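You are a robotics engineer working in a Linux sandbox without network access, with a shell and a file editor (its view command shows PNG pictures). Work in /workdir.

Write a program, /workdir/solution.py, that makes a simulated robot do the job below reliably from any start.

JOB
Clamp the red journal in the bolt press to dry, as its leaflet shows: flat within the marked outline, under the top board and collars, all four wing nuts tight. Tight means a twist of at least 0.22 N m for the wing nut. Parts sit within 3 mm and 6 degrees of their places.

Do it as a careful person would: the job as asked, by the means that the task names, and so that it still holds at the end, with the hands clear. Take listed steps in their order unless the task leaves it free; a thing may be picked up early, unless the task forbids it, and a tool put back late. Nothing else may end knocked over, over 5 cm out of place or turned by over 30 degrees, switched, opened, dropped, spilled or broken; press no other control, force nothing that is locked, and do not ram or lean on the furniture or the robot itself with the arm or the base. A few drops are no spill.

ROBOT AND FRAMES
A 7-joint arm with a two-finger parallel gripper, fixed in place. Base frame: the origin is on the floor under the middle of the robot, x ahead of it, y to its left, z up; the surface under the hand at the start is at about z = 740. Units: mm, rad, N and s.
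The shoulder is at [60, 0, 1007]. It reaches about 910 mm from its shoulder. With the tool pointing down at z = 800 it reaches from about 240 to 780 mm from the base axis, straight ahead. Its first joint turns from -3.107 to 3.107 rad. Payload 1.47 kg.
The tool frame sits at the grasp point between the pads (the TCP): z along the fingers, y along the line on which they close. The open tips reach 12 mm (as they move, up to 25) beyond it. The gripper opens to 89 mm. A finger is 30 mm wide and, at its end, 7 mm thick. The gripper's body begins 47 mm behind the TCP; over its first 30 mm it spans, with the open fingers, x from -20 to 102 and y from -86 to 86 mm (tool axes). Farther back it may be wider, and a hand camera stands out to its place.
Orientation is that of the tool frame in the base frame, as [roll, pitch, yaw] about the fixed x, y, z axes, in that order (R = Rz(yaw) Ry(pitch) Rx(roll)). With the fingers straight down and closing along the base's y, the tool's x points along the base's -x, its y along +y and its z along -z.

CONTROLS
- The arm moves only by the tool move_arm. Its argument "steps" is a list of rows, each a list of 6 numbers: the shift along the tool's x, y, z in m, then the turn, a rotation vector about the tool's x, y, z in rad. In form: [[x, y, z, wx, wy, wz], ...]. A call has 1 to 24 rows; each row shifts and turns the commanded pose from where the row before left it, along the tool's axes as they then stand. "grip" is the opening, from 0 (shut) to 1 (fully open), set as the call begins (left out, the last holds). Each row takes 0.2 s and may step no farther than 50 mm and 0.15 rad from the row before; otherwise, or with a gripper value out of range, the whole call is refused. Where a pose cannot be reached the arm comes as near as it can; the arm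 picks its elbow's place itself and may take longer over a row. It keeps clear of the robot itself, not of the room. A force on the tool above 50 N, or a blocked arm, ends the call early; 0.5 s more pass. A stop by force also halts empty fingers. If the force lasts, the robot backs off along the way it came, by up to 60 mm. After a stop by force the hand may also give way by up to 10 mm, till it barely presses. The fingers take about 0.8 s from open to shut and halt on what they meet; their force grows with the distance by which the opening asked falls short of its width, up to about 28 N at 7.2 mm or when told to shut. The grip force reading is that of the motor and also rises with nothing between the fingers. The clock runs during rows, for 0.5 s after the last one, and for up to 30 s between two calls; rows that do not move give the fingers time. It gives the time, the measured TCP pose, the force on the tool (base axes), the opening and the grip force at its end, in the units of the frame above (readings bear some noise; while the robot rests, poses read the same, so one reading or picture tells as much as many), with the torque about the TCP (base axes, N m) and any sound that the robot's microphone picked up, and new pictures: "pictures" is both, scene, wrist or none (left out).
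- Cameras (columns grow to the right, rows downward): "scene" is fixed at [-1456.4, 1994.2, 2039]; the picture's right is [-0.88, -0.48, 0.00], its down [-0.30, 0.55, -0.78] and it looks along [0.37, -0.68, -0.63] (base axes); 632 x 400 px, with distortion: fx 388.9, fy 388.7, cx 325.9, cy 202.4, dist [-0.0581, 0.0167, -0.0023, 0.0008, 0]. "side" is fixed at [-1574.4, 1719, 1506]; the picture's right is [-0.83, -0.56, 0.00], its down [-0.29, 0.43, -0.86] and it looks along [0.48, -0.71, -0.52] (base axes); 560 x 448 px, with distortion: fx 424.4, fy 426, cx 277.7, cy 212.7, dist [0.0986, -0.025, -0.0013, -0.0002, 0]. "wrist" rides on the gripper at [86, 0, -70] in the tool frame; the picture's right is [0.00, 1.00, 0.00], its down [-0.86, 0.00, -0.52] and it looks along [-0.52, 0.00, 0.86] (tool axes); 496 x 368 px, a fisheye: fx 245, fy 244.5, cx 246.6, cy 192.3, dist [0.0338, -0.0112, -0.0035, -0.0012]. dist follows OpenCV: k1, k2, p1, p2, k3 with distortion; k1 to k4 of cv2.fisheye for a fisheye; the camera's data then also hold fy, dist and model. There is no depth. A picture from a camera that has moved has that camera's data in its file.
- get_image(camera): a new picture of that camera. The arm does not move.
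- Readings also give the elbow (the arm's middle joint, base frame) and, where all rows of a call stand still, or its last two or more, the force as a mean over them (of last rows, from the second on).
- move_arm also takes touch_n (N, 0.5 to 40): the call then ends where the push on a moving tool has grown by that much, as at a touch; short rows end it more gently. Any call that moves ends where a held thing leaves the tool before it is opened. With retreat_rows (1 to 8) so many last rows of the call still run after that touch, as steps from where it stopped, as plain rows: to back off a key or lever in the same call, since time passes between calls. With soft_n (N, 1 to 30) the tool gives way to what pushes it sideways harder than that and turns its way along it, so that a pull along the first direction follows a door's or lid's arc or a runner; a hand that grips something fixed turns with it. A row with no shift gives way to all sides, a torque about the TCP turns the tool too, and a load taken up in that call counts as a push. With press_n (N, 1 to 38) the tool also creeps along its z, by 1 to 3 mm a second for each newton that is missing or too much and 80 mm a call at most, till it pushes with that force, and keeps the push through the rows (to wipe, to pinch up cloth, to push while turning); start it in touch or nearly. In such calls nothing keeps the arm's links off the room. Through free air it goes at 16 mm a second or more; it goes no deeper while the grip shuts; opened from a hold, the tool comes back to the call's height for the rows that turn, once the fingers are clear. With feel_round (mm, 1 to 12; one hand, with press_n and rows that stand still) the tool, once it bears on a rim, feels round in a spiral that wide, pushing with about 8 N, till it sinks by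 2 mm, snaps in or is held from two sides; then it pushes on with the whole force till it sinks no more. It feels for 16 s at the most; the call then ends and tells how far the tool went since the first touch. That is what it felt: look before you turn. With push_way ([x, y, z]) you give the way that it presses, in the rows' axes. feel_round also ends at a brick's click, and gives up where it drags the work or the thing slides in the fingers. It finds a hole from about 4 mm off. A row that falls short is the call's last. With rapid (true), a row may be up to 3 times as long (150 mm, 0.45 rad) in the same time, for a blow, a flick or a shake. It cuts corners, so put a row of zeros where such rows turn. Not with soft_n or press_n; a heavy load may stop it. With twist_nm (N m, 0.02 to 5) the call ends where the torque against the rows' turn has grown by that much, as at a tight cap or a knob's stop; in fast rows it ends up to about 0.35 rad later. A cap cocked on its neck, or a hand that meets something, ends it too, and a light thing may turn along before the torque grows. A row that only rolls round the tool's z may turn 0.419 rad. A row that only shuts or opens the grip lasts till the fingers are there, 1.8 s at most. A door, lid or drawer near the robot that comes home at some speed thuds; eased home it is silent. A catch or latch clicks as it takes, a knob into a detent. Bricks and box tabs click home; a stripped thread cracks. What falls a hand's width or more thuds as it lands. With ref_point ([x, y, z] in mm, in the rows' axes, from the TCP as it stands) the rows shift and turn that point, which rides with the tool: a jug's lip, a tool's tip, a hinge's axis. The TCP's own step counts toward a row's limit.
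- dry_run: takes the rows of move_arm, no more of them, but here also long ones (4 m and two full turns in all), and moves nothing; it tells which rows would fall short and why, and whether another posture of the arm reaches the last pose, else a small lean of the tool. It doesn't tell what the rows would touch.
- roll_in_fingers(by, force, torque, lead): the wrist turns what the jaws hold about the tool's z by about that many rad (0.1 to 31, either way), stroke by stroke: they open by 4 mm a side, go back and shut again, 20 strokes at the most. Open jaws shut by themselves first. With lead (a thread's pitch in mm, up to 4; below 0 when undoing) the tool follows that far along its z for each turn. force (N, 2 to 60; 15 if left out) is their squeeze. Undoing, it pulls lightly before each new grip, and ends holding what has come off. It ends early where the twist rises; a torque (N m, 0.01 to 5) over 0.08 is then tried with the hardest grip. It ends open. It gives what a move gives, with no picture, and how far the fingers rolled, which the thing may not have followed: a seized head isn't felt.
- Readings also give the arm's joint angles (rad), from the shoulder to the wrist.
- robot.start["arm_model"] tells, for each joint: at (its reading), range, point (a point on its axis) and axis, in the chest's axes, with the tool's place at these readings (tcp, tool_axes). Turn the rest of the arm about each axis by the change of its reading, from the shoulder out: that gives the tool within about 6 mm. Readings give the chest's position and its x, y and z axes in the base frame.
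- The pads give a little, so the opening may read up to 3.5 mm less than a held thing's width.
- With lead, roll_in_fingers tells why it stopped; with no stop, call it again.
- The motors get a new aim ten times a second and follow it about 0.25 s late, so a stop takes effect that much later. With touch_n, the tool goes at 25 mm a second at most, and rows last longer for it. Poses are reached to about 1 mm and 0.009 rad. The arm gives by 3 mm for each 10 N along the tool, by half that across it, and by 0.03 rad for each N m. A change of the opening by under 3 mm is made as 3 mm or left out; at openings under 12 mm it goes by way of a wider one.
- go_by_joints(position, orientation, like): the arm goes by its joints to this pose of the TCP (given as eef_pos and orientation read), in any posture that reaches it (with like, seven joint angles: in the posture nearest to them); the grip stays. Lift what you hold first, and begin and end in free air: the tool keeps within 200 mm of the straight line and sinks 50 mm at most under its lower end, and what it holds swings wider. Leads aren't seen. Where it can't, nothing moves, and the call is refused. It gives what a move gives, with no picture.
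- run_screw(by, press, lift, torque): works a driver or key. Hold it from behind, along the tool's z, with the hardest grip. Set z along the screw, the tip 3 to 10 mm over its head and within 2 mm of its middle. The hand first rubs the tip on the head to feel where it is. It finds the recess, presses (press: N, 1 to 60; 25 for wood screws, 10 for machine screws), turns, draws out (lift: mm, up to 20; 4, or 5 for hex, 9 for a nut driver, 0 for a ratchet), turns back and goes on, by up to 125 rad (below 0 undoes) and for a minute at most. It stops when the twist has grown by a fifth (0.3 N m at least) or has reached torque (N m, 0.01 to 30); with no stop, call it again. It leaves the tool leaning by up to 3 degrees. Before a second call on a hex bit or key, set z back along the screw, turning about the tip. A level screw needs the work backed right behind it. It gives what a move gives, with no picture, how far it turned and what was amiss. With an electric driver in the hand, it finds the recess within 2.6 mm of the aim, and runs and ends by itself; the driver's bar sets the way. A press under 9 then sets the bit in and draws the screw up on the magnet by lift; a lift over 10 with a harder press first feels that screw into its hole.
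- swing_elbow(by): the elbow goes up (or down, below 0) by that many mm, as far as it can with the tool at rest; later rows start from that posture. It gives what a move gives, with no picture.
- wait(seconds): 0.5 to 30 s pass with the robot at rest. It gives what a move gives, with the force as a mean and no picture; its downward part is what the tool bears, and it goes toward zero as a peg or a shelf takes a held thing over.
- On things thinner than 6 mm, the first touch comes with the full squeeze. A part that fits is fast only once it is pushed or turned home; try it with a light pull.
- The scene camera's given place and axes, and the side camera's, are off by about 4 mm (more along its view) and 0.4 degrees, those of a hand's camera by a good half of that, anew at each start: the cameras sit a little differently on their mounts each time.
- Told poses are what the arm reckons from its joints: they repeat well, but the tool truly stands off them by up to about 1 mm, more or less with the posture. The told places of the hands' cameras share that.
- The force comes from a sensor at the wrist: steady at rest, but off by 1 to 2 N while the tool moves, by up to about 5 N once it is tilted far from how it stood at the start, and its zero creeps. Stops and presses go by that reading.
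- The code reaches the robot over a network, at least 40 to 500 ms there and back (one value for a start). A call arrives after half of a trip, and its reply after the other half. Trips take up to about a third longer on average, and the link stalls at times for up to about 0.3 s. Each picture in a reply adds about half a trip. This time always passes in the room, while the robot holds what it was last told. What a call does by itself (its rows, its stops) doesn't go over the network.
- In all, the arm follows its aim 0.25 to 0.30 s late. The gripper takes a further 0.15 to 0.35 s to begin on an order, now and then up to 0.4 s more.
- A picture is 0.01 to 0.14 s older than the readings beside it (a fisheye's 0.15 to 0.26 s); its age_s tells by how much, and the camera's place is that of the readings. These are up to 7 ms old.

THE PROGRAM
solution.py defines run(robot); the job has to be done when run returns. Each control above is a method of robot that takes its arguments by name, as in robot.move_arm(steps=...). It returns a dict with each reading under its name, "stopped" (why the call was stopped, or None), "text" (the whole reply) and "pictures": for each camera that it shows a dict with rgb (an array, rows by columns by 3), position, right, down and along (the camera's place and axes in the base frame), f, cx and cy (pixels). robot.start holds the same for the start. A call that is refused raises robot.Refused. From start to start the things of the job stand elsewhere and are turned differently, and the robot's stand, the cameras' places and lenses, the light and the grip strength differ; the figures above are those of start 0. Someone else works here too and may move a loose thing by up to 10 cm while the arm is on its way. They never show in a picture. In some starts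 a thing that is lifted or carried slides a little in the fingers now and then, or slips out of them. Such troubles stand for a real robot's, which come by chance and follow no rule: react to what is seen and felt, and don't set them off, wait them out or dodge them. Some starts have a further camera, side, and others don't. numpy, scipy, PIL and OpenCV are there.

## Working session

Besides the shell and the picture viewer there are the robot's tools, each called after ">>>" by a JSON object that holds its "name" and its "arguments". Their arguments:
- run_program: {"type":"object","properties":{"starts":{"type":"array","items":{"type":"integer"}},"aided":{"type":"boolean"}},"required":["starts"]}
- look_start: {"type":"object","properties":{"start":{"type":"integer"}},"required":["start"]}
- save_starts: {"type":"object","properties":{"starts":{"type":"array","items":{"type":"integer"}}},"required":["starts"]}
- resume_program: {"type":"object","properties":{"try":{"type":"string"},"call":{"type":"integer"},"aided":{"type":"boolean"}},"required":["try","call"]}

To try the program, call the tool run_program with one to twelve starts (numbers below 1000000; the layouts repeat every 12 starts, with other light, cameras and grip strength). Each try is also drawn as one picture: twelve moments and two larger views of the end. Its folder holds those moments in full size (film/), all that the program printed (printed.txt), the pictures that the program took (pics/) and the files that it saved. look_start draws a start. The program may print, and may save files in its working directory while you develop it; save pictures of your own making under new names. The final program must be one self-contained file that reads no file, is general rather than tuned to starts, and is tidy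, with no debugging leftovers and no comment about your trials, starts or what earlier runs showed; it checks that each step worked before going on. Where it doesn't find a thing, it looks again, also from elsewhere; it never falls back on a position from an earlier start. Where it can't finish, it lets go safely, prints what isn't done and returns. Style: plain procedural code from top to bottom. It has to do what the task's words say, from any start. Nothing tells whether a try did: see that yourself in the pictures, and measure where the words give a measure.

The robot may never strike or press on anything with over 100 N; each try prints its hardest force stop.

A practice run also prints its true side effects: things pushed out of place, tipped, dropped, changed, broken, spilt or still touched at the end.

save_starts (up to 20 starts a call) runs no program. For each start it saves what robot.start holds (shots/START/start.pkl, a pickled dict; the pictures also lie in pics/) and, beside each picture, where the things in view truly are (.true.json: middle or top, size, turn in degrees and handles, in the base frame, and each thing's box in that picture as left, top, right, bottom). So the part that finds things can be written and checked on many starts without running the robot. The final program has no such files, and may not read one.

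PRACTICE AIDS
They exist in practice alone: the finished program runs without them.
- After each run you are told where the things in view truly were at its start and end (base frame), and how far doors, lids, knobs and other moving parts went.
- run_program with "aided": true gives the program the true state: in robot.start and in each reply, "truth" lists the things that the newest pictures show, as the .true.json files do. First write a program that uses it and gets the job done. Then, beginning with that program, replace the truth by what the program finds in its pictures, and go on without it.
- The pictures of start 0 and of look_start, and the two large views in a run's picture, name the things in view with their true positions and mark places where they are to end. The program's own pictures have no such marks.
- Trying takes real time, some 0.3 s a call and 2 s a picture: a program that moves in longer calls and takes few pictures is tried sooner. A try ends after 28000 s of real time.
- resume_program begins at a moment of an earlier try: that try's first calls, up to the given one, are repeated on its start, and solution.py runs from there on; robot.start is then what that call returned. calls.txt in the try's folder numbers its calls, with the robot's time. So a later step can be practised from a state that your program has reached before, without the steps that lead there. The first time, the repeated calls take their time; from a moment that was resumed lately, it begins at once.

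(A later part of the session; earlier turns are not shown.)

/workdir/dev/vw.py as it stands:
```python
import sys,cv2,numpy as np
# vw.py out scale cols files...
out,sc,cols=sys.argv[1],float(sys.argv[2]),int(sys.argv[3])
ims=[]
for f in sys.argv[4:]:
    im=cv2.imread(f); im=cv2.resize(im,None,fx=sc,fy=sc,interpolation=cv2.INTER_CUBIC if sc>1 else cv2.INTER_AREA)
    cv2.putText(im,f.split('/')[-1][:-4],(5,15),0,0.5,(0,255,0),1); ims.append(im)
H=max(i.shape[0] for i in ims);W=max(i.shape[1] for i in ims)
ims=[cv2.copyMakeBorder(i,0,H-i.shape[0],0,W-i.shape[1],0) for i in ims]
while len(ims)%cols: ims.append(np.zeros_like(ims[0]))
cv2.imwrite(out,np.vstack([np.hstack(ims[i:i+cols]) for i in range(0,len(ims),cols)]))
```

View /workdir/runs/004_start5/pics/000_wrist.png

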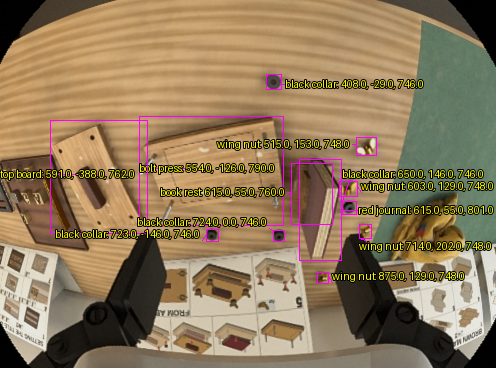

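```bash
cd /workdir; cat > dev/lib0.py <<'E'
import numpy as np, cv2, pickle, time
from scipy.spatial.transform import Rotation as Rot

def rpy(o): return Rot.from_euler('xyz',o).as_matrix()
def unit(v):
    v=np.asarray(v,float); return v/np.linalg.norm(v)
def rotv(v): return Rot.from_rotvec(v).as_matrix()
def Rz(a): return rotv([0,0,a])
def down(yaw,tilt=0):
    "tool x along yaw; tilt>0 points the fingers toward +tool x"
    return Rz(yaw)@np.diag([1.,-1,-1])@rotv([0,tilt,0])
S={}
Z=[0]*6
def note(r):
    S['r']=r; S['p']=np.array(r['eef_pos'],float); S['R']=rpy(r['orientation']); return r
def show(r,tag=''):
    note(r)
    print(tag,r['time_s'],r['eef_pos'],r['orientation'],'F',r['contact_force'],'T',r['torque'],'w',r['gripper_width'],r['gripper_force'],r['joint angles'],r['stopped'])
    return r
def rows_to(p0,R0,p1,R1,step=45,turn=0.14):
    w=Rot.from_matrix(R0.T@R1).as_rotvec()
    n=int(max(1,np.ceil(np.linalg.norm(p1-p0)/step),np.ceil(np.linalg.norm(w)/turn)))
    rows=[];R=R0
    for i in range(n):
        rows.append(list(R.T@(p1-p0)/n/1000)+list(w/n)); R=R@rotv(w/n)
    return rows
def go(robot,p,R=None,step=45,turn=0.14,rest=0,tag='go',**k):
    p=np.array(p,float)
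    if R is None: R=S['R']
    rows=rows_to(S['p'],S['R'],p,R,step,turn)+[Z]*rest
    while rows:
        r=note(robot.move_arm(steps=rows[:24],**k)); rows=rows[24:]
        if r['stopped']: break
    return show(r,tag)
def grip(robot,w,**k):
    return show(robot.move_arm(steps=[Z],grip=float(np.clip(w/89,0,1)),**k),'grip')
def snap(robot,name):
    r=robot.get_image(camera='wrist')
    pickle.dump(dict(r,eef=S['p'],R=S['R'],r=S['r']),open(name+'.pkl','wb'))
    return r
def gbj(robot,p,R,like):
    return show(robot.go_by_joints(position=list(map(float,p)),orientation=list(Rot.from_matrix(R).as_euler('xyz')),like=list(map(float,like))),'gbj')
def truth(r,name): return [t for t in r['truth'] if t['name']==name]
E
cat dev/lib0.py > solution.py; cat >> solution.py <<'E'
def view(robot,name,P,yaw,tilt,d,ang=0.5):
    R=down(yaw,tilt)
    cam=np.array([86,0,-70.]); ray=np.array([-np.sin(ang),0,np.cos(ang)])
    go(robot,np.array(P)-R@(cam+d*ray),R,rest=2); snap(robot,name)
def run(robot):
    note(robot.start)
    gbj(robot,[520,-85,1000],down(0),[0,0,0,1.8,0,1.8,0])
    P=[549,-85,780]
    for i,y in enumerate([0,-0.8,-1.6,-2.4]): view(robot,f'press{i}',P,y,0,270)
    view(robot,'press4',P,0,0.5,250)
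    for i,y in enumerate([0.8,1.6,2.4]): view(robot,f'press{5+i}',P,y,0,250)
    view(robot,'press8',P,1.6,-0.4,270)
    view(robot,'press9',P,0,-0.3,270)
    P=[549,-314,760]
    for i,y in enumerate([0,-1.2,-2.4,-0.5,1.2]): view(robot,f'board{i}',P,y,0,240)
    go(robot,[500,-100,1000],down(0))
    P=[565,76,830]
    for i,(y,t) in enumerate([(0,0),(-1.6,-0.2),(0,0.4),(1.6,-0.2),(2.5,0)]): view(robot,f'book{i}',P,y,t,220)
    go(robot,[500,0,1000],down(1))
    go(robot,[380,-33,900],down(0))
    grip(robot,60)
    for i,y in enumerate([-1.2,-1.6,-2.8]): view(robot,f'collar{i}',[380,-33,746],y,0,150,0.7)
    go(robot,[380,-80,850],down(-1.57))
    for w in (0,20,41,60,89):
        grip(robot,w)
        go(robot,[330,-100,775],rest=2)
        go(robot,[330,-100,745],touch_n=3,step=2,tag='touch')
        show(robot.wait(seconds=0.5))
        go(robot,[330,-100,790],rest=2)
        snap(robot,f'fing{w}')
    grip(robot,0)
    go(robot,[400,-100,900],down(0))
    go(robot,[549,-85,900])
    go(robot,[549,-85,805],rest=2)
    go(robot,[549,-85,775],touch_n=3,step=2,tag='base')
    go(robot,[549,-85,900])
    go(robot,[549,-314,900])
    go(robot,[549,-314,820],rest=2)
    go(robot,[549,-314,795],touch_n=3,step=2,tag='handle')
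    go(robot,[549,-314,820])
    go(robot,[549+62,-314+33,820])
    go(robot,[549+62,-314+33,795],rest=2)
    go(robot,[549+62,-314+33,765],touch_n=3,step=2,tag='board')
    go(robot,[549+62,-314+33,950])
    go(robot,[560,190,950],down(0))
    grip(robot,89)
    for i,(y,t) in enumerate([(0,0.5),(0.8,0),(1.6,0),(2.4,0)]): 
        view(robot,f'nut{i}',[531,172,748],y,t,200 if i else 150,0.5)
    go(robot,[560,190,950],down(1))
E
```

```text
(no output)
```

>>> {"name": "run_program", "arguments": {"starts": [0], "aided": true}}

```text
start 0: the program ran to its end; ended at 171 s after 107 calls; force stops 0; side effects: none; picture: runs/005_start0/film.png
truly, at the start (base frame, mm): bolt press middle [549.0, -85.0, 790.0], turned 12.0 degrees; red journal middle [565.0, 76.0, 801.0], turned 176.0 degrees; top board middle [549.0, -314.0, 762.0], turned -152.0 degrees; black collar middle [380.0, -33.0, 746.0], turned -26.0 degrees; black collar middle [738.0, 62.0, 746.0], turned 89.0 degrees; black collar middle [365.0, 69.0, 746.0], turned 100.0 degrees; black collar middle [767.0, 137.0, 746.0], turned 74.0 degrees; wing nut middle [531.0, 172.0, 748.0], turned -68.0 degrees; wing nut middle [594.0, 180.0, 748.0], turned 38.0 degrees; wing nut middle [691.0, 226.0, 748.0], turned -135.0 degrees; book rest middle [565.0, 76.0, 760.0], turned -94.0 degrees
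truly, at the end (base frame, mm): bolt press middle [548.0, -88.0, 790.0], turned 14.0 degrees; red journal middle [565.0, 76.0, 801.0], turned 176.0 degrees; top board middle [549.0, -314.0, 762.0], turned -152.0 degrees; black collar middle [380.0, -33.0, 746.0], turned -26.0 degrees; black collar middle [738.0, 62.0, 746.0], turned 89.0 degrees; black collar middle [365.0, 69.0, 746.0], turned 100.0 degrees; black collar middle [767.0, 137.0, 746.0], turned 74.0 degrees; wing nut middle [531.0, 172.0, 748.0], turned -68.0 degrees; wing nut middle [594.0, 180.0, 748.0], turned 38.0 degrees; wing nut middle [700.0, 114.0, 748.0], turned -154.0 degrees; wing nut middle [691.0, 226.0, 748.0], turned -135.0 degrees; book rest middle [565.0, 76.0, 760.0], turned -94.0 degrees; yellow painting t-shirt middle [666.0, 390.0, 775.0], its own corners (two of the hem, then the upper outer ends) [[746.0, 386.0, 742.0], [671.0, 367.0, 741.0], [649.0, 489.0, 741.0], [727.0, 317.0, 743.0]], the middle of its top edge [574.0, 443.0, 742.0], 17% lying open; mailer leaflet middle [882.0, 480.0, 873.0], turned -90.0 degrees; press leaflet middle [882.0, -106.0, 873.0], turned -90.0 degrees
.1, 0.1] T [0.01, -0.01, 0.01] w 0.0 22.4 [-0.099, 0.614, -0.559, 1.735, 0.403, 0.908, -0.831] None
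handle 145.1 [548.9, -313.4, 808.7] [-3.138, -0.002, 0.004] F [0.2, 0.1, 0.2] T [-0.02, 0.03, 0.01] w 0.0 22.2 [-0.106, 0.632, -0.546, 1.738, 0.414, 0.887, -0.838] stopped in row 8: the force on the tool changed by as much as was asked; the commanded pose now lies on the row's line, as far along as the tool got
go 146.0 [549.6, -314.5, 819.6] [-3.138, -0.003, 0.004] F [0.1, 0.0, -0.1] T [-0.01, 0.02, 0.01] w 0.0 22.8 [-0.105, 0.616, -0.553, 1.73, 0.401, 0.909, -0.831] None
go 147.1 [610.9, -280.9, 819.9] [-3.138, 0.0, 0.004] F [0.4, 0.0, 0.2] T [-0.01, 0.06, 0.0] w 0.0 23.0 [-0.082, 0.726, -0.51, 1.532, 0.401, 0.99, -0.71] None
go 148.4 [610.7, -281.1, 795.6] [-3.138, -0.003, 0.004] F [0.1, -0.1, 0.2] T [0.01, 0.01, 0.01] w 0.0 22.5 [-0.094, 0.761, -0.49, 1.546, 0.419, 0.939, -0.723] None
board 151.2 [610.9, -281.2, 780.7] [-3.138, -0.003, 0.004] F [0.0, 0.1, 0.6] T [-0.02, 0.0, 0.01] w 0.0 22.4 [-0.101, 0.785, -0.476, 1.55, 0.428, 0.911, -0.728] stopped in row 10: the force on the tool changed by as much as was asked; the commanded pose now lies on the row's line, as far along as the tool got
go 152.7 [610.5, -280.3, 948.7] [-3.138, -0.002, 0.004] F [0.1, 0.4, -0.5] T [-0.06, 0.01, 0.02] w 0.0 22.9 [-0.094, 0.583, -0.531, 1.368, 0.3, 1.269, -0.646] None
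go 155.6 [561.6, 189.9, 950.9] [3.14, -0.004, 0.0] F [0.2, 0.1, 0.2] T [-0.01, 0.04, 0.0] w 0.0 22.3 [0.63, 0.241, -0.295, 1.799, 0.075, 1.11, 0.309] None
grip 157.5 [561.2, 190.2, 950.5] [3.141, -0.002, 0.001] F [0.1, 0.2, 0.1] T [-0.02, 0.01, 0.01] w 88.9 0.0 [0.628, 0.241, -0.293, 1.801, 0.077, 1.11, 0.307] None
go 159.6 [489.1, 172.4, 794.9] [3.14, -0.499, 0.002] F [-0.3, -0.4, 0.1] T [0.05, -0.02, 0.04] w 88.9 0.1 [1.29, 0.316, -0.99, 2.55, -0.941, -0.099, 1.344] None
go 162.4 [537.6, 178.3, 854.1] [-3.14, -0.002, 0.792] F [-0.1, 0.3, -0.1] T [-0.04, -0.01, 0.0] w 88.9 0.0 [0.302, 0.271, 0.058, 2.044, -0.017, 0.827, -0.424] None
go 164.9 [530.9, 182.4, 852.7] [3.141, -0.002, 1.604] F [0.1, 0.1, 0.1] T [-0.02, 0.03, 0.01] w 88.9 0.0 [0.211, 0.262, 0.166, 2.063, -0.058, 0.82, -1.196] None
go 167.4 [523.3, 178.7, 853.9] [-3.138, 0.005, 2.401] F [0.2, 0.4, 0.0] T [-0.05, 0.03, 0.01] w 88.9 0.1 [0.115, 0.241, 0.265, 2.094, -0.096, 0.817, -1.963] None
go 170.5 [560.1, 189.4, 949.8] [3.14, 0.004, 0.997] F [0.1, 0.1, -0.1] T [-0.02, 0.02, 0.0] w 88.9 0.2 [0.241, 0.232, 0.134, 1.801, -0.038, 1.112, -0.607] None
```

```bash
cd /workdir; R=runs/005_start0; cut -c1-170 $R/printed.txt | head -72; python3 -c "
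import pickle,glob,cv2
for f in sorted(glob.glob('$R/*.pkl')):
    d=pickle.load(open(f,'rb')); cv2.imwrite(f[:-4]+'.png',d['pictures']['wrist']['rgb'][:,:,::-1])
    print(f,[(t['centre'],t['yaw']) for t in d['truth'] if t['name']=='bolt press'])
"; python3 dev/vw.py dev/v.png 1 4 $R/press?.png $R/board[01].png;  python3 dev/vw.py dev/v2.png 1 4 $R/book?.png $R/collar?.png $R/nut?.png $R/fing{0,20,41,60}.png
```

```text
gbj 3.7 [520.3, -85.4, 1000.2] [3.142, -0.004, 0.0] F [0.0, -0.1, -0.2] T [0.01, 0.0, 0.0] w 88.9 0.0 [-0.075, -0.028, -0.106, 1.977, -0.003, 1.189, -0.182] None
go 5.2 [591.8, -84.8, 945.9] [-3.14, 0.007, 0.002] F [0.0, 0.0, -0.2] T [-0.01, 0.0, 0.0] w 88.9 0.0 [-0.154, 0.25, -0.003, 1.787, 0.002, 1.112, -0.159] None
go 7.8 [579.6, -116.3, 948.1] [-3.14, 0.0, -0.801] F [0.1, -0.1, -0.2] T [0.02, 0.01, 0.0] w 88.9 0.0 [-0.124, 0.223, -0.106, 1.82, 0.028, 1.098, 0.562] None
go 10.3 [547.4, -128.3, 946.5] [-3.136, 0.0, -1.597] F [0.0, 0.0, -0.1] T [0.0, 0.0, 0.0] w 88.9 0.0 [-0.082, 0.131, -0.185, 1.946, 0.028, 1.061, 1.319] None
go 12.9 [517.4, -114.4, 946.5] [-3.138, -0.004, -2.403] F [0.0, -0.1, -0.1] T [0.01, 0.0, 0.0] w 88.9 0.0 [-0.038, 0.028, -0.208, 2.072, 0.002, 1.044, 2.157] None
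go 17.9 [506.5, -84.4, 927.7] [-3.14, -0.496, -0.005] F [-0.1, -0.1, 0.1] T [0.02, 0.0, 0.01] w 88.9 0.2 [0.314, -0.284, -0.546, 2.623, -0.105, 0.281, -0.152] None
go 20.6 [572.9, -60.8, 929.9] [3.14, 0.002, 0.805] F [0.1, -0.1, -0.3] T [0.01, 0.02, 0.0] w 88.9 0.1 [0.478, 0.23, -0.641, 1.916, 0.157, 1.044, -1.033] None
go 23.1 [548.2, -50.8, 929.1] [3.14, -0.002, 1.602] F [0.0, 0.1, -0.1] T [-0.02, 0.0, 0.01] w 88.9 0.1 [0.424, 0.124, -0.548, 2.026, 0.079, 1.009, -1.765] None
go 25.7 [524.1, -62.7, 929.6] [3.136, 0.0, 2.398] F [0.0, 0.1, -0.2] T [-0.01, 0.01, 0.0] w 88.9 0.2 [0.367, 0.038, -0.508, 2.115, 0.026, 0.99, -2.553] None
go 28.4 [545.9, 20.9, 915.7] [-3.138, 0.403, 1.597] F [-0.2, 0.1, -0.3] T [-0.04, -0.03, 0.01] w 88.9 0.0 [0.675, 0.182, -0.494, 2.025, -0.36, 1.056, -1.218] None
go 32.2 [639.7, -85.2, 927.3] [3.138, 0.3, 0.005] F [0.1, -0.1, -0.1] T [0.02, 0.01, 0.0] w 88.9 0.1 [0.199, 0.798, -0.585, 1.072, 0.318, 1.663, -0.319] None
go 34.7 [577.6, -314.2, 899.9] [3.142, 0.0, 0.0] F [-0.1, -0.2, -0.2] T [0.03, -0.02, 0.0] w 88.9 0.1 [-0.023, 0.621, -0.691, 1.522, 0.419, 1.15, -0.796] None
go 37.9 [559.6, -340.6, 900.6] [-3.14, 0.0, -1.201] F [-0.1, -0.2, -0.1] T [0.03, -0.01, 0.0] w 88.9 0.0 [0.061, 0.705, -0.906, 1.515, 0.579, 1.204, 0.264] None
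go 41.0 [527.5, -334.1, 900.7] [3.142, 0.0, -2.401] F [0.1, 0.0, -0.2] T [0.0, 0.02, 0.01] w 88.9 0.1 [0.25, 0.744, -1.15, 1.656, 0.717, 1.225, 1.339] None
go 45.1 [575.0, -327.7, 901.4] [3.136, 0.002, -0.499] F [0.0, 0.0, -0.1] T [0.01, 0.0, 0.01] w 88.9 0.1 [0.0, 0.67, -0.771, 1.485, 0.48, 1.185, -0.346] None
go 49.1 [559.8, -286.6, 899.4] [-3.141, -0.002, 1.197] F [0.1, -0.1, -0.1] T [0.01, 0.0, 0.0] w 88.9 0.1 [-0.112, 0.459, -0.49, 1.686, 0.244, 1.058, -1.876] None
go 51.9 [498.3, -100.0, 1001.1] [-3.137, -0.002, 0.0] F [-0.1, 0.1, -0.1] T [0.0, -0.01, 0.01] w 88.9 0.1 [0.269, -0.099, -0.476, 2.04, -0.044, 1.189, -0.19] None
go 54.0 [584.4, 75.9, 952.4] [3.141, 0.0, 0.003] F [-0.2, -0.1, 0.0] T [0.02, -0.02, 0.01] w 88.9 0.1 [0.412, 0.218, -0.293, 1.822, 0.07, 1.11, 0.093] None
go 57.7 [563.7, 32.3, 947.2] [3.141, 0.199, -1.601] F [0.1, -0.2, -0.1] T [0.04, 0.02, 0.01] w 88.9 0.1 [0.463, 0.15, -0.504, 1.946, 0.309, 1.086, 1.415] None
go 61.7 [535.1, 76.6, 950.7] [3.14, -0.402, 0.002] F [-0.4, -0.4, -0.2] T [0.05, -0.06, 0.02] w 88.9 0.0 [0.559, -0.185, -0.38, 2.419, -0.278, 0.513, 0.384] None
go 65.6 [563.9, 118.8, 946.5] [-3.14, 0.199, 1.598] F [-0.1, 0.1, -0.4] T [-0.02, -0.01, 0.01] w 88.9 0.0 [0.723, 0.239, -0.454, 1.831, -0.096, 1.148, -1.279] None
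go 68.3 [549.6, 88.1, 953.1] [3.138, 0.0, 2.5] F [0.2, 0.2, -0.1] T [-0.03, 0.03, 0.0] w 88.9 0.1 [0.555, 0.11, -0.393, 1.96, 0.051, 1.077, -2.358] None
go 71.5 [499.8, -0.0, 1000.5] [3.136, 0.002, 1.004] F [-0.2, 0.0, -0.2] T [0.0, -0.02, 0.0] w 88.9 0.0 [0.445, -0.134, -0.421, 2.079, -0.065, 1.182, -0.951] None
go 73.8 [379.3, -33.3, 899.5] [3.141, 0.002, -0.003] F [0.0, 0.0, 0.0] T [0.0, 0.01, 0.01] w 88.9 0.0 [0.262, -0.45, -0.358, 2.651, -0.194, 0.925, 0.058] None
grip 75.3 [379.4, -33.3, 899.5] [3.141, 0.002, -0.003] F [0.2, 0.0, 0.1] T [0.0, 0.03, 0.01] w 60.1 0.2 [0.262, -0.45, -0.358, 2.651, -0.194, 0.925, 0.058] None
go 78.2 [384.0, -43.4, 791.1] [3.14, 0.005, -1.192] F [0.2, 0.1, -0.2] T [-0.01, 0.04, 0.01] w 60.1 0.2 [0.094, -0.105, -0.237, 2.752, -0.044, 0.494, 1.091] None
go 80.2 [379.9, -43.2, 791.2] [-3.142, 0.0, -1.604] F [0.1, 0.1, -0.1] T [-0.01, 0.02, 0.0] w 60.1 0.2 [0.051, -0.119, -0.194, 2.772, -0.051, 0.489, 1.506] None
go 83.3 [369.5, -36.2, 789.8] [-3.136, 0.002, -2.799] F [0.1, 0.1, -0.1] T [-0.01, 0.02, 0.01] w 60.1 0.0 [-0.077, -0.152, -0.042, 2.813, -0.023, 0.475, 2.702] None
go 86.1 [379.6, -80.1, 849.8] [3.135, 0.0, -1.574] F [0.0, 0.2, -0.3] T [-0.02, 0.01, 0.0] w 60.1 0.1 [0.051, -0.288, -0.307, 2.695, -0.129, 0.733, 1.428] None
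grip 88.1 [380.1, -79.8, 850.3] [3.137, 0.0, -1.576] F [0.1, 0.0, 0.0] T [-0.01, 0.0, 0.0] w 0.0 22.3 [0.051, -0.288, -0.305, 2.693, -0.131, 0.733, 1.429] None
go 89.8 [330.0, -99.9, 774.7] [3.137, 0.0, -1.576] F [0.2, 0.2, -0.1] T [-0.03, 0.02, 0.0] w 0.0 22.8 [-0.01, -0.171, -0.382, 2.887, -0.161, 0.422, 1.333] None
touch 91.9 [331.0, -100.8, 764.8] [3.137, 0.0, -1.574] F [0.0, -0.3, -0.2] T [0.05, 0.0, 0.01] w 0.0 22.4 [0.002, -0.119, -0.389, 2.885, -0.129, 0.374, 1.311] stopped in 
 93.0 [331.0, -100.8, 764.7] [3.137, 0.0, -1.574] F [0.2, -0.5, 0.0] T [0.06, -0.01, 0.01] w 0.0 22.7 [0.002, -0.119, -0.391, 2.887, -0.129, 0.374, 1.311] None
go 94.3 [329.3, -99.4, 790.2] [3.137, 0.0, -1.574] F [0.3, -0.1, -0.2] T [0.02, 0.04, 0.0] w 0.0 23.4 [-0.028, -0.244, -0.368, 2.885, -0.188, 0.497, 1.354] None
grip 95.9 [329.3, -99.5, 790.2] [3.137, 0.0, -1.576] F [0.2, -0.1, -0.2] T [0.01, 0.03, 0.0] w 20.2 0.1 [-0.028, -0.244, -0.368, 2.885, -0.187, 0.497, 1.354] None
go 97.2 [329.6, -100.6, 775.0] [3.137, 0.0, -1.576] F [0.0, -0.1, 0.1] T [0.01, 0.0, 0.0] w 20.2 0.0 [-0.014, -0.171, -0.38, 2.887, -0.159, 0.424, 1.33] None
touch 99.2 [330.9, -100.0, 765.7] [3.137, 0.0, -1.574] F [0.3, -0.1, 1.0] T [0.01, 0.04, 0.01] w 20.2 0.0 [-0.002, -0.126, -0.386, 2.889, -0.133, 0.377, 1.314] stopped in
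 100.4 [330.9, -100.0, 765.7] [3.137, 0.0, -1.574] F [0.3, 0.0, 0.1] T [0.01, 0.03, 0.01] w 20.2 0.1 [-0.002, -0.126, -0.386, 2.889, -0.133, 0.377, 1.314] None
go 101.7 [329.3, -99.7, 789.3] [3.137, 0.0, -1.574] F [0.3, -0.3, -0.1] T [0.04, 0.04, 0.0] w 20.2 0.0 [-0.031, -0.241, -0.365, 2.885, -0.185, 0.494, 1.351] None
grip 103.3 [329.5, -99.8, 789.4] [3.137, 0.0, -1.576] F [0.3, -0.2, -0.1] T [0.03, 0.04, 0.0] w 40.7 0.0 [-0.031, -0.241, -0.365, 2.885, -0.185, 0.494, 1.351] None
go 104.6 [329.6, -100.6, 775.3] [3.137, 0.0, -1.576] F [0.1, 0.0, -0.3] T [0.0, 0.02, 0.01] w 40.7 0.0 [-0.019, -0.175, -0.377, 2.889, -0.161, 0.426, 1.332] None
touch 106.9 [330.1, -100.8, 764.2] [3.137, 0.0, -1.574] F [0.4, -0.2, 0.2] T [0.04, 0.03, 0.01] w 40.7 0.0 [-0.005, -0.12, -0.382, 2.889, -0.129, 0.372, 1.309] stopped in
 108.1 [330.2, -100.8, 764.2] [3.137, 0.0, -1.574] F [0.2, -0.3, 0.2] T [0.04, 0.04, 0.0] w 40.7 0.1 [-0.005, -0.12, -0.382, 2.889, -0.129, 0.372, 1.309] None
go 109.4 [329.5, -99.6, 790.5] [3.137, 0.0, -1.576] F [0.1, 0.0, -0.2] T [0.0, 0.01, 0.01] w 40.7 0.1 [-0.035, -0.244, -0.361, 2.883, -0.183, 0.499, 1.351] None
grip 111.1 [329.6, -99.6, 790.5] [3.137, 0.0, -1.576] F [0.1, 0.0, -0.3] T [-0.01, 0.01, 0.0] w 60.1 0.1 [-0.035, -0.244, -0.361, 2.883, -0.183, 0.499, 1.351] None
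go 112.4 [330.1, -99.9, 774.4] [3.137, 0.0, -1.576] F [0.2, 0.2, -0.1] T [-0.03, 0.03, 0.01] w 60.1 0.0 [-0.021, -0.169, -0.372, 2.889, -0.155, 0.421, 1.33] None
touch 114.8 [330.5, -100.0, 761.5] [3.137, 0.0, -1.576] F [-0.6, -0.2, 2.0] T [0.01, -0.02, 0.01] w 60.1 0.0 [-0.003, -0.105, -0.379, 2.89, -0.117, 0.356, 1.304] stopped 
 116.0 [330.6, -100.0, 761.5] [3.137, 0.0, -1.576] F [-0.2, 0.0, 0.7] T [0.02, 0.0, 0.01] w 60.1 0.1 [-0.003, -0.105, -0.379, 2.889, -0.117, 0.358, 1.304] None
go 117.3 [329.3, -100.4, 790.1] [3.137, 0.0, -1.576] F [0.3, -0.1, -0.1] T [0.02, 0.04, 0.0] w 60.1 0.2 [-0.038, -0.243, -0.36, 2.885, -0.182, 0.496, 1.347] None
grip 119.0 [329.3, -100.4, 790.0] [3.137, 0.0, -1.576] F [0.4, -0.1, -0.1] T [0.01, 0.06, 0.0] w 88.9 0.0 [-0.038, -0.241, -0.36, 2.883, -0.182, 0.496, 1.347] None
go 120.3 [330.4, -99.9, 775.3] [3.137, 0.0, -1.576] F [0.3, -0.1, -0.2] T [0.02, 0.04, 0.01] w 88.9 0.1 [-0.023, -0.171, -0.368, 2.887, -0.155, 0.424, 1.332] None
touch 123.7 [329.9, -99.9, 752.7] [3.138, 0.0, -1.574] F [0.0, 0.7, 0.9] T [-0.02, -0.02, 0.03] w 88.9 0.1 [0.005, -0.065, -0.38, 2.894, -0.082, 0.312, 1.278] stopped in 
 124.9 [329.9, -100.0, 752.7] [3.138, 0.0, -1.574] F [0.1, 0.5, 0.9] T [-0.04, 0.0, 0.02] w 88.9 0.1 [0.005, -0.065, -0.379, 2.894, -0.082, 0.312, 1.278] None
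go 126.2 [330.3, -99.6, 790.0] [3.137, 0.0, -1.576] F [0.2, -0.1, -0.2] T [0.01, 0.04, 0.0] w 88.9 0.0 [-0.037, -0.239, -0.358, 2.883, -0.18, 0.496, 1.349] None
grip 128.3 [330.3, -99.7, 790.0] [3.137, 0.0, -1.576] F [0.3, -0.2, -0.1] T [0.02, 0.04, 0.01] w 0.0 22.5 [-0.037, -0.239, -0.358, 2.882, -0.18, 0.496, 1.349] None
go 131.4 [399.6, -99.7, 900.4] [-3.14, -0.007, 0.007] F [0.1, 0.0, -0.2] T [0.0, 0.0, 0.0] w 0.0 23.0 [0.25, -0.354, -0.525, 2.555, -0.22, 0.902, -0.119] None
go 133.7 [548.1, -86.0, 899.2] [-3.14, -0.004, 0.003] F [0.2, 0.3, -0.1] T [-0.06, 0.03, 0.01] w 0.0 22.7 [0.321, 0.182, -0.52, 2.049, 0.117, 0.934, -0.264] None
go 136.3 [549.9, -84.6, 805.0] [-3.138, -0.002, 0.003] F [0.2, -0.2, 0.2] T [0.02, 0.03, 0.01] w 0.0 22.5 [0.316, 0.372, -0.503, 2.122, 0.278, 0.707, -0.374] None
base 138.1 [550.2, -85.4, 798.7] [-3.138, -0.002, 0.003] F [0.1, 0.3, 0.6] T [-0.03, 0.03, 0.01] w 0.0 22.6 [0.309, 0.387, -0.494, 2.122, 0.288, 0.695, -0.382] stopped in
go 139.4 [548.5, -84.1, 899.8] [-3.14, -0.004, 0.003] F [0.2, 0.0, -0.2] T [-0.01, 0.04, 0.0] w 0.0 22.8 [0.358, 0.183, -0.553, 2.051, 0.122, 0.935, -0.264] None
go 141.3 [549.4, -314.8, 900.3] [-3.136, -0.002, 0.004] F [0.4, -0.5, 0.3] T [0.07, 0.05, 0.0] w 0.0 23.4 [-0.065, 0.51, -0.623, 1.651, 0.333, 1.087, -0.789] None
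go 142.8 [549.0, -313.1, 819.6] [-3.138, -0.003, 0.004] F [-0.1, -0.1, 0.1] T [0.01, -0.01, 0.01] w 0.0 22.4 [-0.099, 0.614, -0.559, 1.735, 0.403, 0.908, -0.831] None
handle 145.1 [548.9, -313.4, 808.7] [-3.138, -0.002, 0.004] F [0.2, 0.1, 0.2] T [-0.02, 0.03, 0.01] w 0.0 22.2 [-0.106, 0.632, -0.546, 1.738, 0.414, 0.887, -0.838] stoppe
go 146.0 [549.6, -314.5, 819.6] [-3.138, -0.003, 0.004] F [0.1, 0.0, -0.1] T [-0.01, 0.02, 0.01] w 0.0 22.8 [-0.105, 0.616, -0.553, 1.73, 0.401, 0.909, -0.831] None
go 147.1 [610.9, -280.9, 819.9] [-3.138, 0.0, 0.004] F [0.4, 0.0, 0.2] T [-0.01, 0.06, 0.0] w 0.0 23.0 [-0.082, 0.726, -0.51, 1.532, 0.401, 0.99, -0.71] None
go 148.4 [610.7, -281.1, 795.6] [-3.138, -0.003, 0.004] F [0.1, -0.1, 0.2] T [0.01, 0.01, 0.01] w 0.0 22.5 [-0.094, 0.761, -0.49, 1.546, 0.419, 0.939, -0.723] None
board 151.2 [610.9, -281.2, 780.7] [-3.138, -0.003, 0.004] F [0.0, 0.1, 0.6] T [-0.02, 0.0, 0.01] w 0.0 22.4 [-0.101, 0.785, -0.476, 1.55, 0.428, 0.911, -0.728] stopped i
go 152.7 [610.5, -280.3, 948.7] [-3.138, -0.002, 0.004] F [0.1, 0.4, -0.5] T [-0.06, 0.01, 0.02] w 0.0 22.9 [-0.094, 0.583, -0.531, 1.368, 0.3, 1.269, -0.646] None
go 155.6 [561.6, 189.9, 950.9] [3.14, -0.004, 0.0] F [0.2, 0.1, 0.2] T [-0.01, 0.04, 0.0] w 0.0 22.3 [0.63, 0.241, -0.295, 1.799, 0.075, 1.11, 0.309] None
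grip 157.5 [561.2, 190.2, 950.5] [3.141, -0.002, 0.001] F [0.1, 0.2, 0.1] T [-0.02, 0.01, 0.01] w 88.9 0.0 [0.628, 0.241, -0.293, 1.801, 0.077, 1.11, 0.307] None
go 159.6 [489.1, 172.4, 794.9] [3.14, -0.499, 0.002] F [-0.3, -0.4, 0.1] T [0.05, -0.02, 0.04] w 88.9 0.1 [1.29, 0.316, -0.99, 2.55, -0.941, -0.099, 1.344] None
go 162.4 [537.6, 178.3, 854.1] [-3.14, -0.002, 0.792] F [-0.1, 0.3, -0.1] T [-0.04, -0.01, 0.0] w 88.9 0.0 [0.302, 0.271, 0.058, 2.044, -0.017, 0.827, -0.424] None
runs/005_start0/board0.pkl [([549.0, -85.0, 790.0], 12.0)]
runs/005_start0/board1.pkl [([549.0, -85.0, 790.0], 12.0)]
runs/005_start0/board2.pkl [([549.0, -85.0, 790.0], 12.0)]
runs/005_start0/board3.pkl [([549.0, -85.0, 790.0], 12.0)]
runs/005_start0/board4.pkl [([549.0, -85.0, 790.0], 12.0)]
runs/005_start0/book0.pkl [([549.0, -85.0, 790.0], 12.0)]
runs/005_start0/book1.pkl [([549.0, -85.0, 790.0], 12.0)]
runs/005_start0/book2.pkl [([549.0, -85.0, 790.0], 12.0)]
runs/005_start0/book3.pkl [([549.0, -85.0, 790.0], 12.0)]
runs/005_start0/book4.pkl [([549.0, -85.0, 790.0], 12.0)]
runs/005_start0/collar0.pkl [([549.0, -85.0, 790.0], 12.0)]
runs/005_start0/collar1.pkl [([549.0, -85.0, 790.0], 12.0)]
runs/005_start0/collar2.pkl [([548.0, -88.0, 790.0], 14.0)]
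runs/005_start0/fing0.pkl [([548.0, -88.0, 790.0], 14.0)]
runs/005_start0/fing20.pkl [([548.0, -88.0, 790.0], 14.0)]
runs/005_start0/fing41.pkl [([548.0, -88.0, 790.0], 14.0)]
runs/005_start0/fing60.pkl [([548.0, -88.0, 790.0], 14.0)]
runs/005_start0/fing89.pkl [([548.0, -88.0, 790.0], 14.0)]
runs/005_start0/nut0.pkl [([548.0, -88.0, 790.0], 14.0)]
runs/005_start0/nut1.pkl [([548.0, -88.0, 790.0], 14.0)]
runs/005_start0/nut2.pkl [([548.0, -88.0, 790.0], 14.0)]
runs/005_start0/nut3.pkl [([548.0, -88.0, 790.0], 14.0)]
runs/005_start0/press0.pkl [([549.0, -85.0, 790.0], 12.0)]
runs/005_start0/press1.pkl [([549.0, -85.0, 790.0], 12.0)]
runs/005_start0/press2.pkl [([549.0, -85.0, 790.0], 12.0)]
runs/005_start0/press3.pkl [([549.0, -85.0, 790.0], 12.0)]
runs/005_start0/press4.pkl [([549.0, -85.0, 790.0], 12.0)]
runs/005_start0/press5.pkl [([549.0, -85.0, 790.0], 12.0)]
runs/005_start0/press6.pkl [([549.0, -85.0, 790.0], 12.0)]
runs/005_start0/press7.pkl [([549.0, -85.0, 790.0], 12.0)]
runs/005_start0/press8.pkl [([549.0, -85.0, 790.0], 12.0)]
runs/005_start0/press9.pkl [([549.0, -85.0, 790.0], 12.0)]
```

View /workdir/dev/v.png

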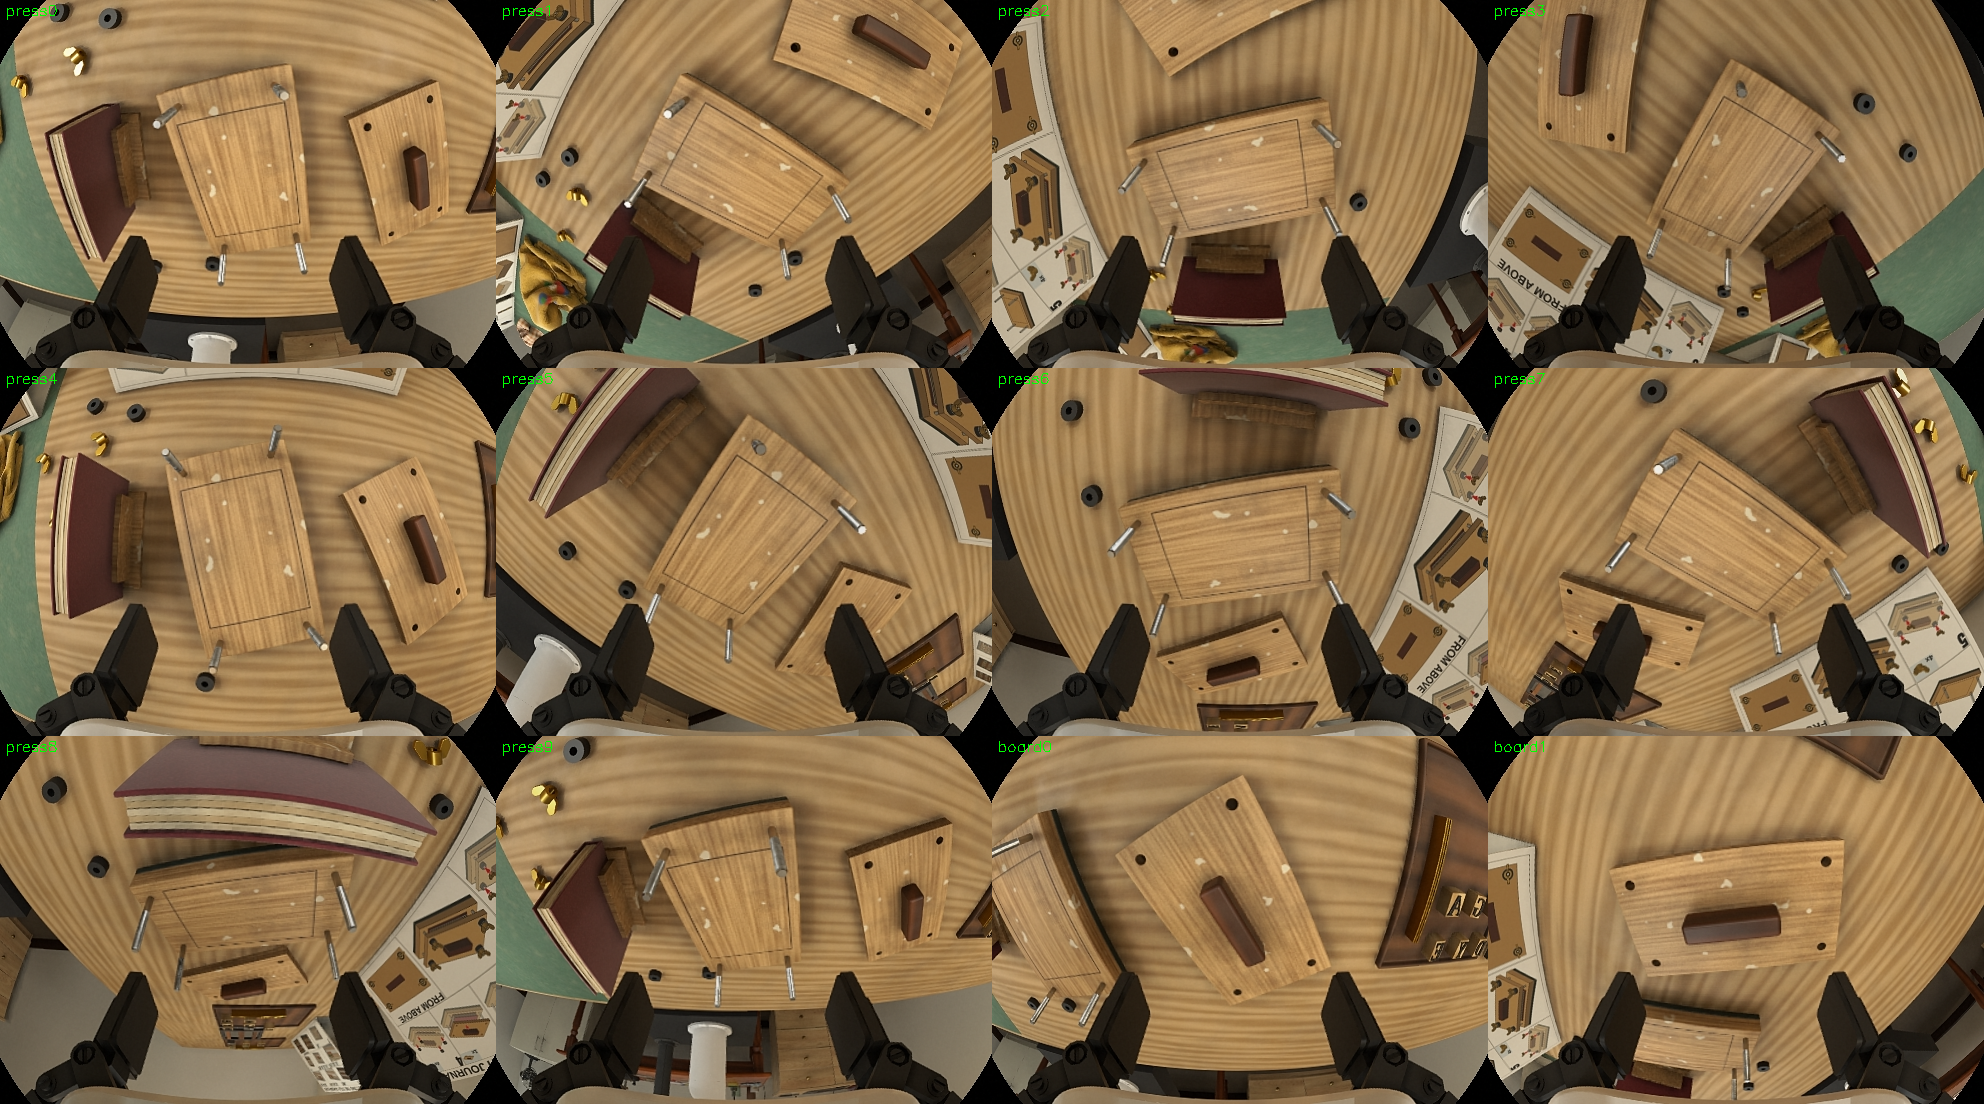

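View /workdir/dev/v2.png

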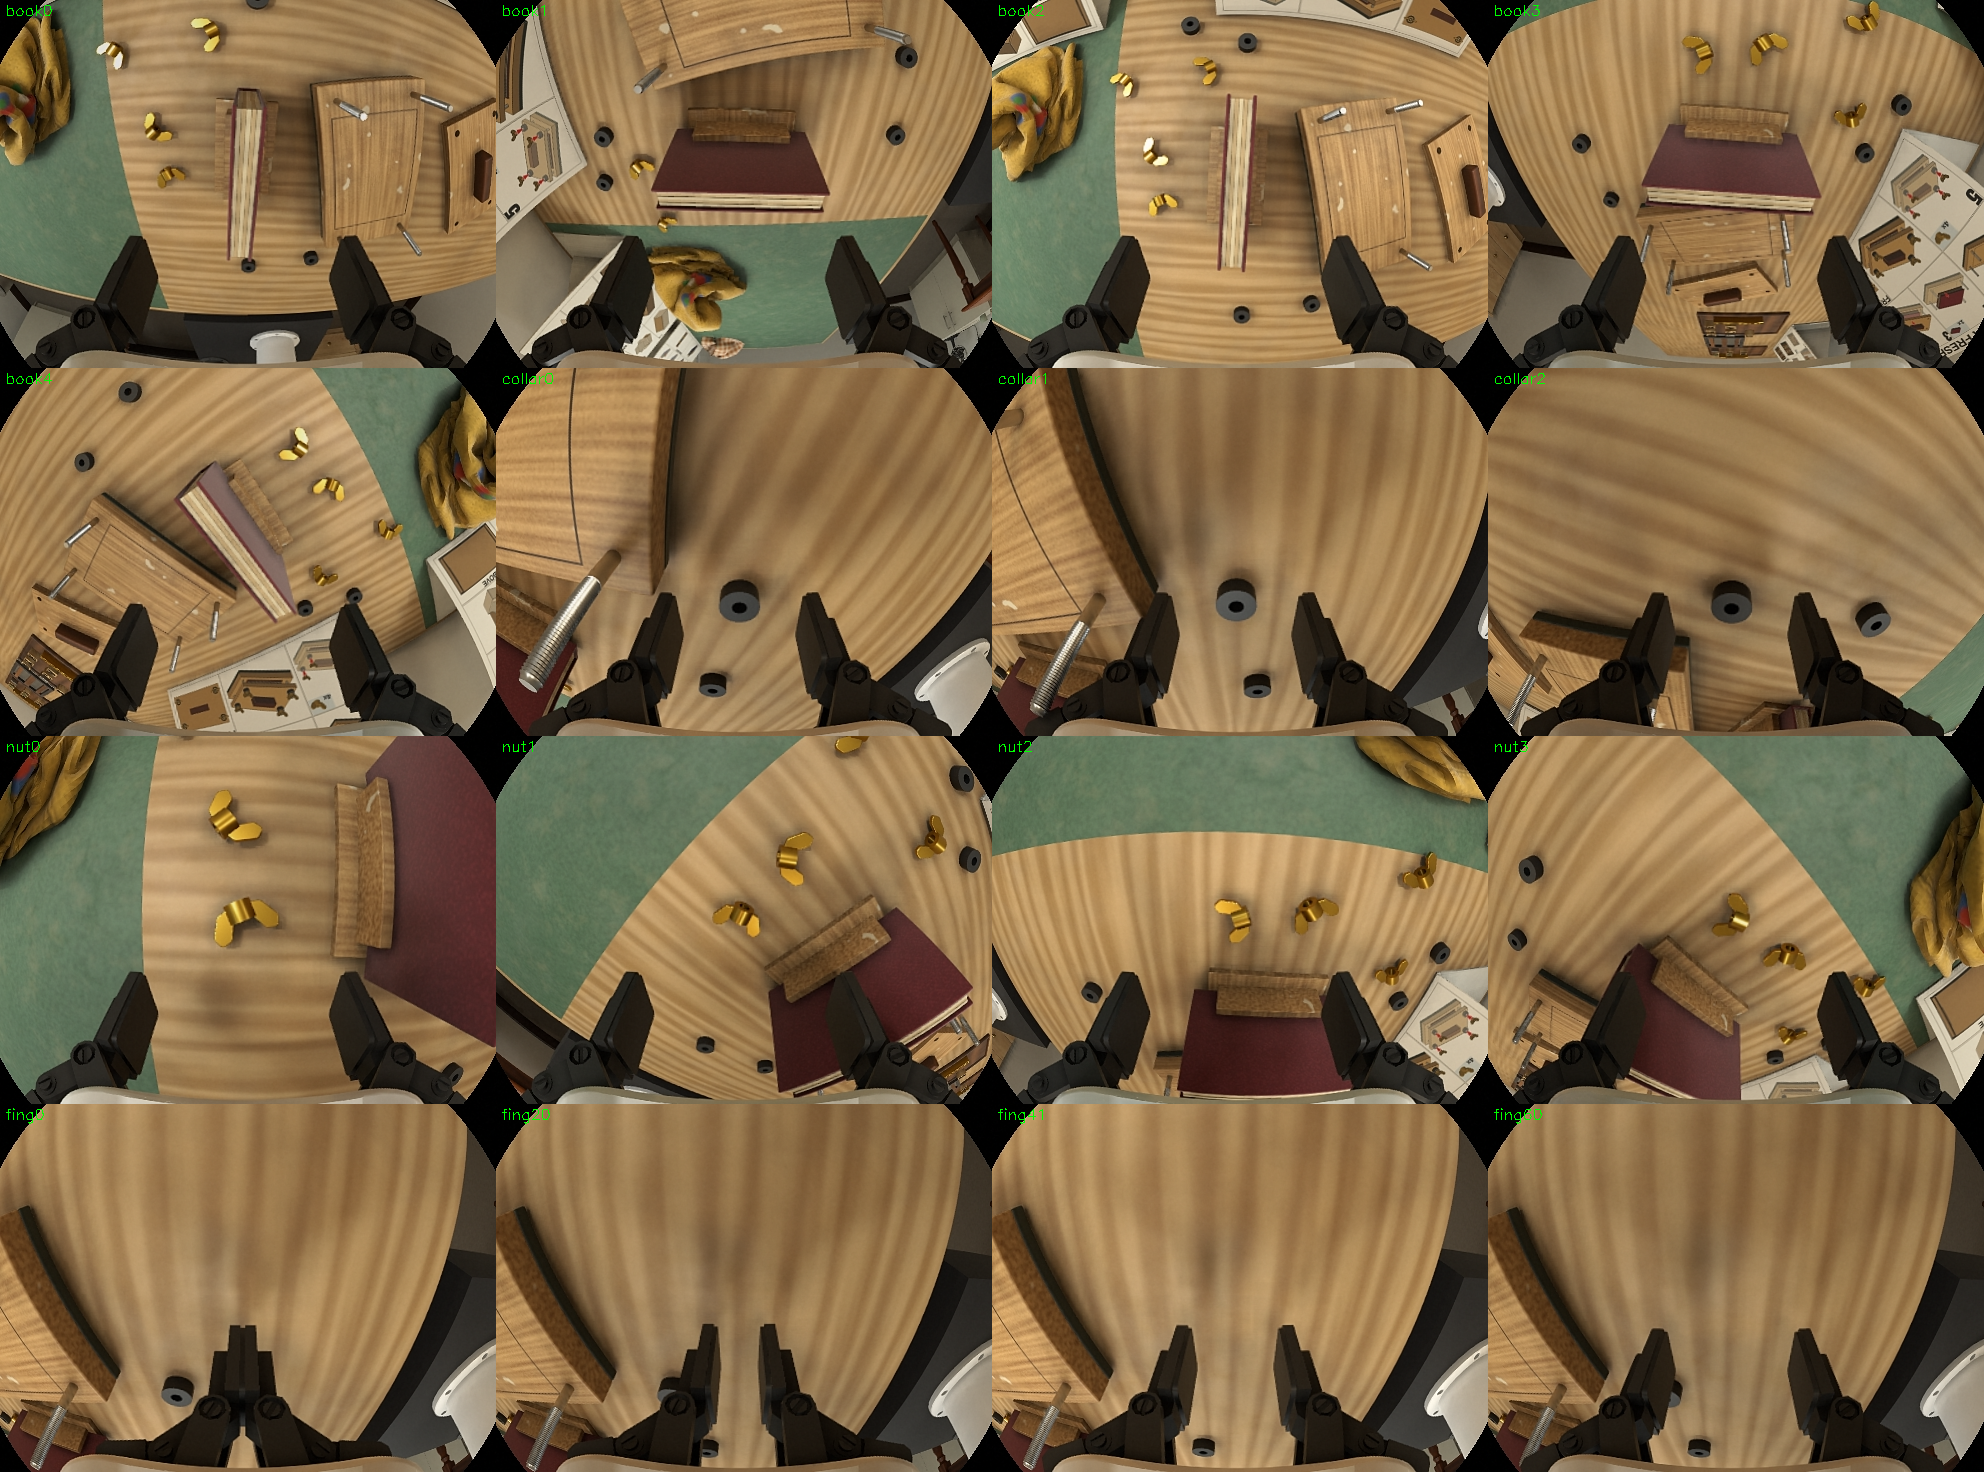

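```bash
cd /workdir; cat > dev/cam0.py <<'E'
import numpy as np, cv2, pickle
from scipy.spatial.transform import Rotation as Rot
def rotv(v): return Rot.from_rotvec(v).as_matrix()
def Rz(a): return rotv([0,0,a])
def load(f):
    d=pickle.load(open(f,'rb')); p=d['pictures']['wrist']
    v=dict(p); v['A']=np.array([p['right'],p['down'],p['along']]).T; v['o']=np.array(p['position']); v['d']=d
    return v
def project(v,P,fix=np.zeros(6)):
    A=v['A']@rotv(fix[3:]); o=v['o']+v['A']@fix[:3]
    c=(np.asarray(P,float)-o)@A
    r=np.hypot(c[...,0],c[...,1])+1e-9; th=np.arctan2(r,c[...,2]); k=v['dist']; t2=th*th
    s=th*(1+t2*(k[0]+t2*(k[1]+t2*(k[2]+t2*k[3]))))/r
    s=np.where(th<1.25,s,1e3)
    return np.stack([v['f']*s*c[...,0]+v['cx'],v['fy']*s*c[...,1]+v['cy']],-1)
def plane(v,o,ex,ey,nx,ny,res,fix=np.zeros(6),img=None):
    a=(np.arange(nx)-(nx-1)/2)*res; b=(np.arange(ny)-(ny-1)/2)*res
    P=np.asarray(o,float)+a[None,:,None]*np.asarray(ex)+b[:,None,None]*np.asarray(ey)
    uv=project(v,P,fix).astype(np.float32)
    return cv2.remap(v['rgb'] if img is None else img,uv[...,0],uv[...,1],cv2.INTER_CUBIC)
def grid(im,res,step=10):
    im=im.copy(); ny,nx=im.shape[:2]
    for k in range(-40,41):
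        x=int(round((nx-1)/2+k*step/res)); y=int(round((ny-1)/2+k*step/res))
        for m in range(-40,41):
            yy=int(round((ny-1)/2+m*step/res))
            if 0<=x<nx and 0<=yy<ny: cv2.circle(im,(x,yy),1,(0,0,255) if k and m else (255,0,0),-1)
    return im
E
cat > dev/t1.py <<'E'
import sys; sys.path.insert(0,'dev')
from cam0 import *
R='runs/005_start0/'
ims=[]
for n in ['press0','press4','press6']:
    v=load(R+n+'.pkl'); a=np.radians(12); M=Rz(a)
    ims.append(grid(plane(v,[549,-85,774],M[:,0],-M[:,1],650,420,0.4),0.4))
for n in ['board0','board1','board3']:
    v=load(R+n+'.pkl'); a=np.radians(28); M=Rz(a)
    ims.append(grid(plane(v,[549,-314,756],M[:,0],-M[:,1],650,420,0.4),0.4))
for n,(yaw,c) in [('nut0',(-68,[531,172,748.5])),('nut2',(-68,[531,172,748.5])),('nut0',(38,[594,180,748.5]))]:
    v=load(R+n+'.pkl'); M=Rz(np.radians(yaw))
    ims.append(grid(plane(v,c,M[:,0],-M[:,1],650,420,0.1),0.1,5))
cv2.imwrite('dev/v.png',np.vstack([np.hstack(ims[i:i+3]) for i in (0,3,6)])[:,:,::-1])
E
python3 dev/t1.py
```

```text
(no output)
```

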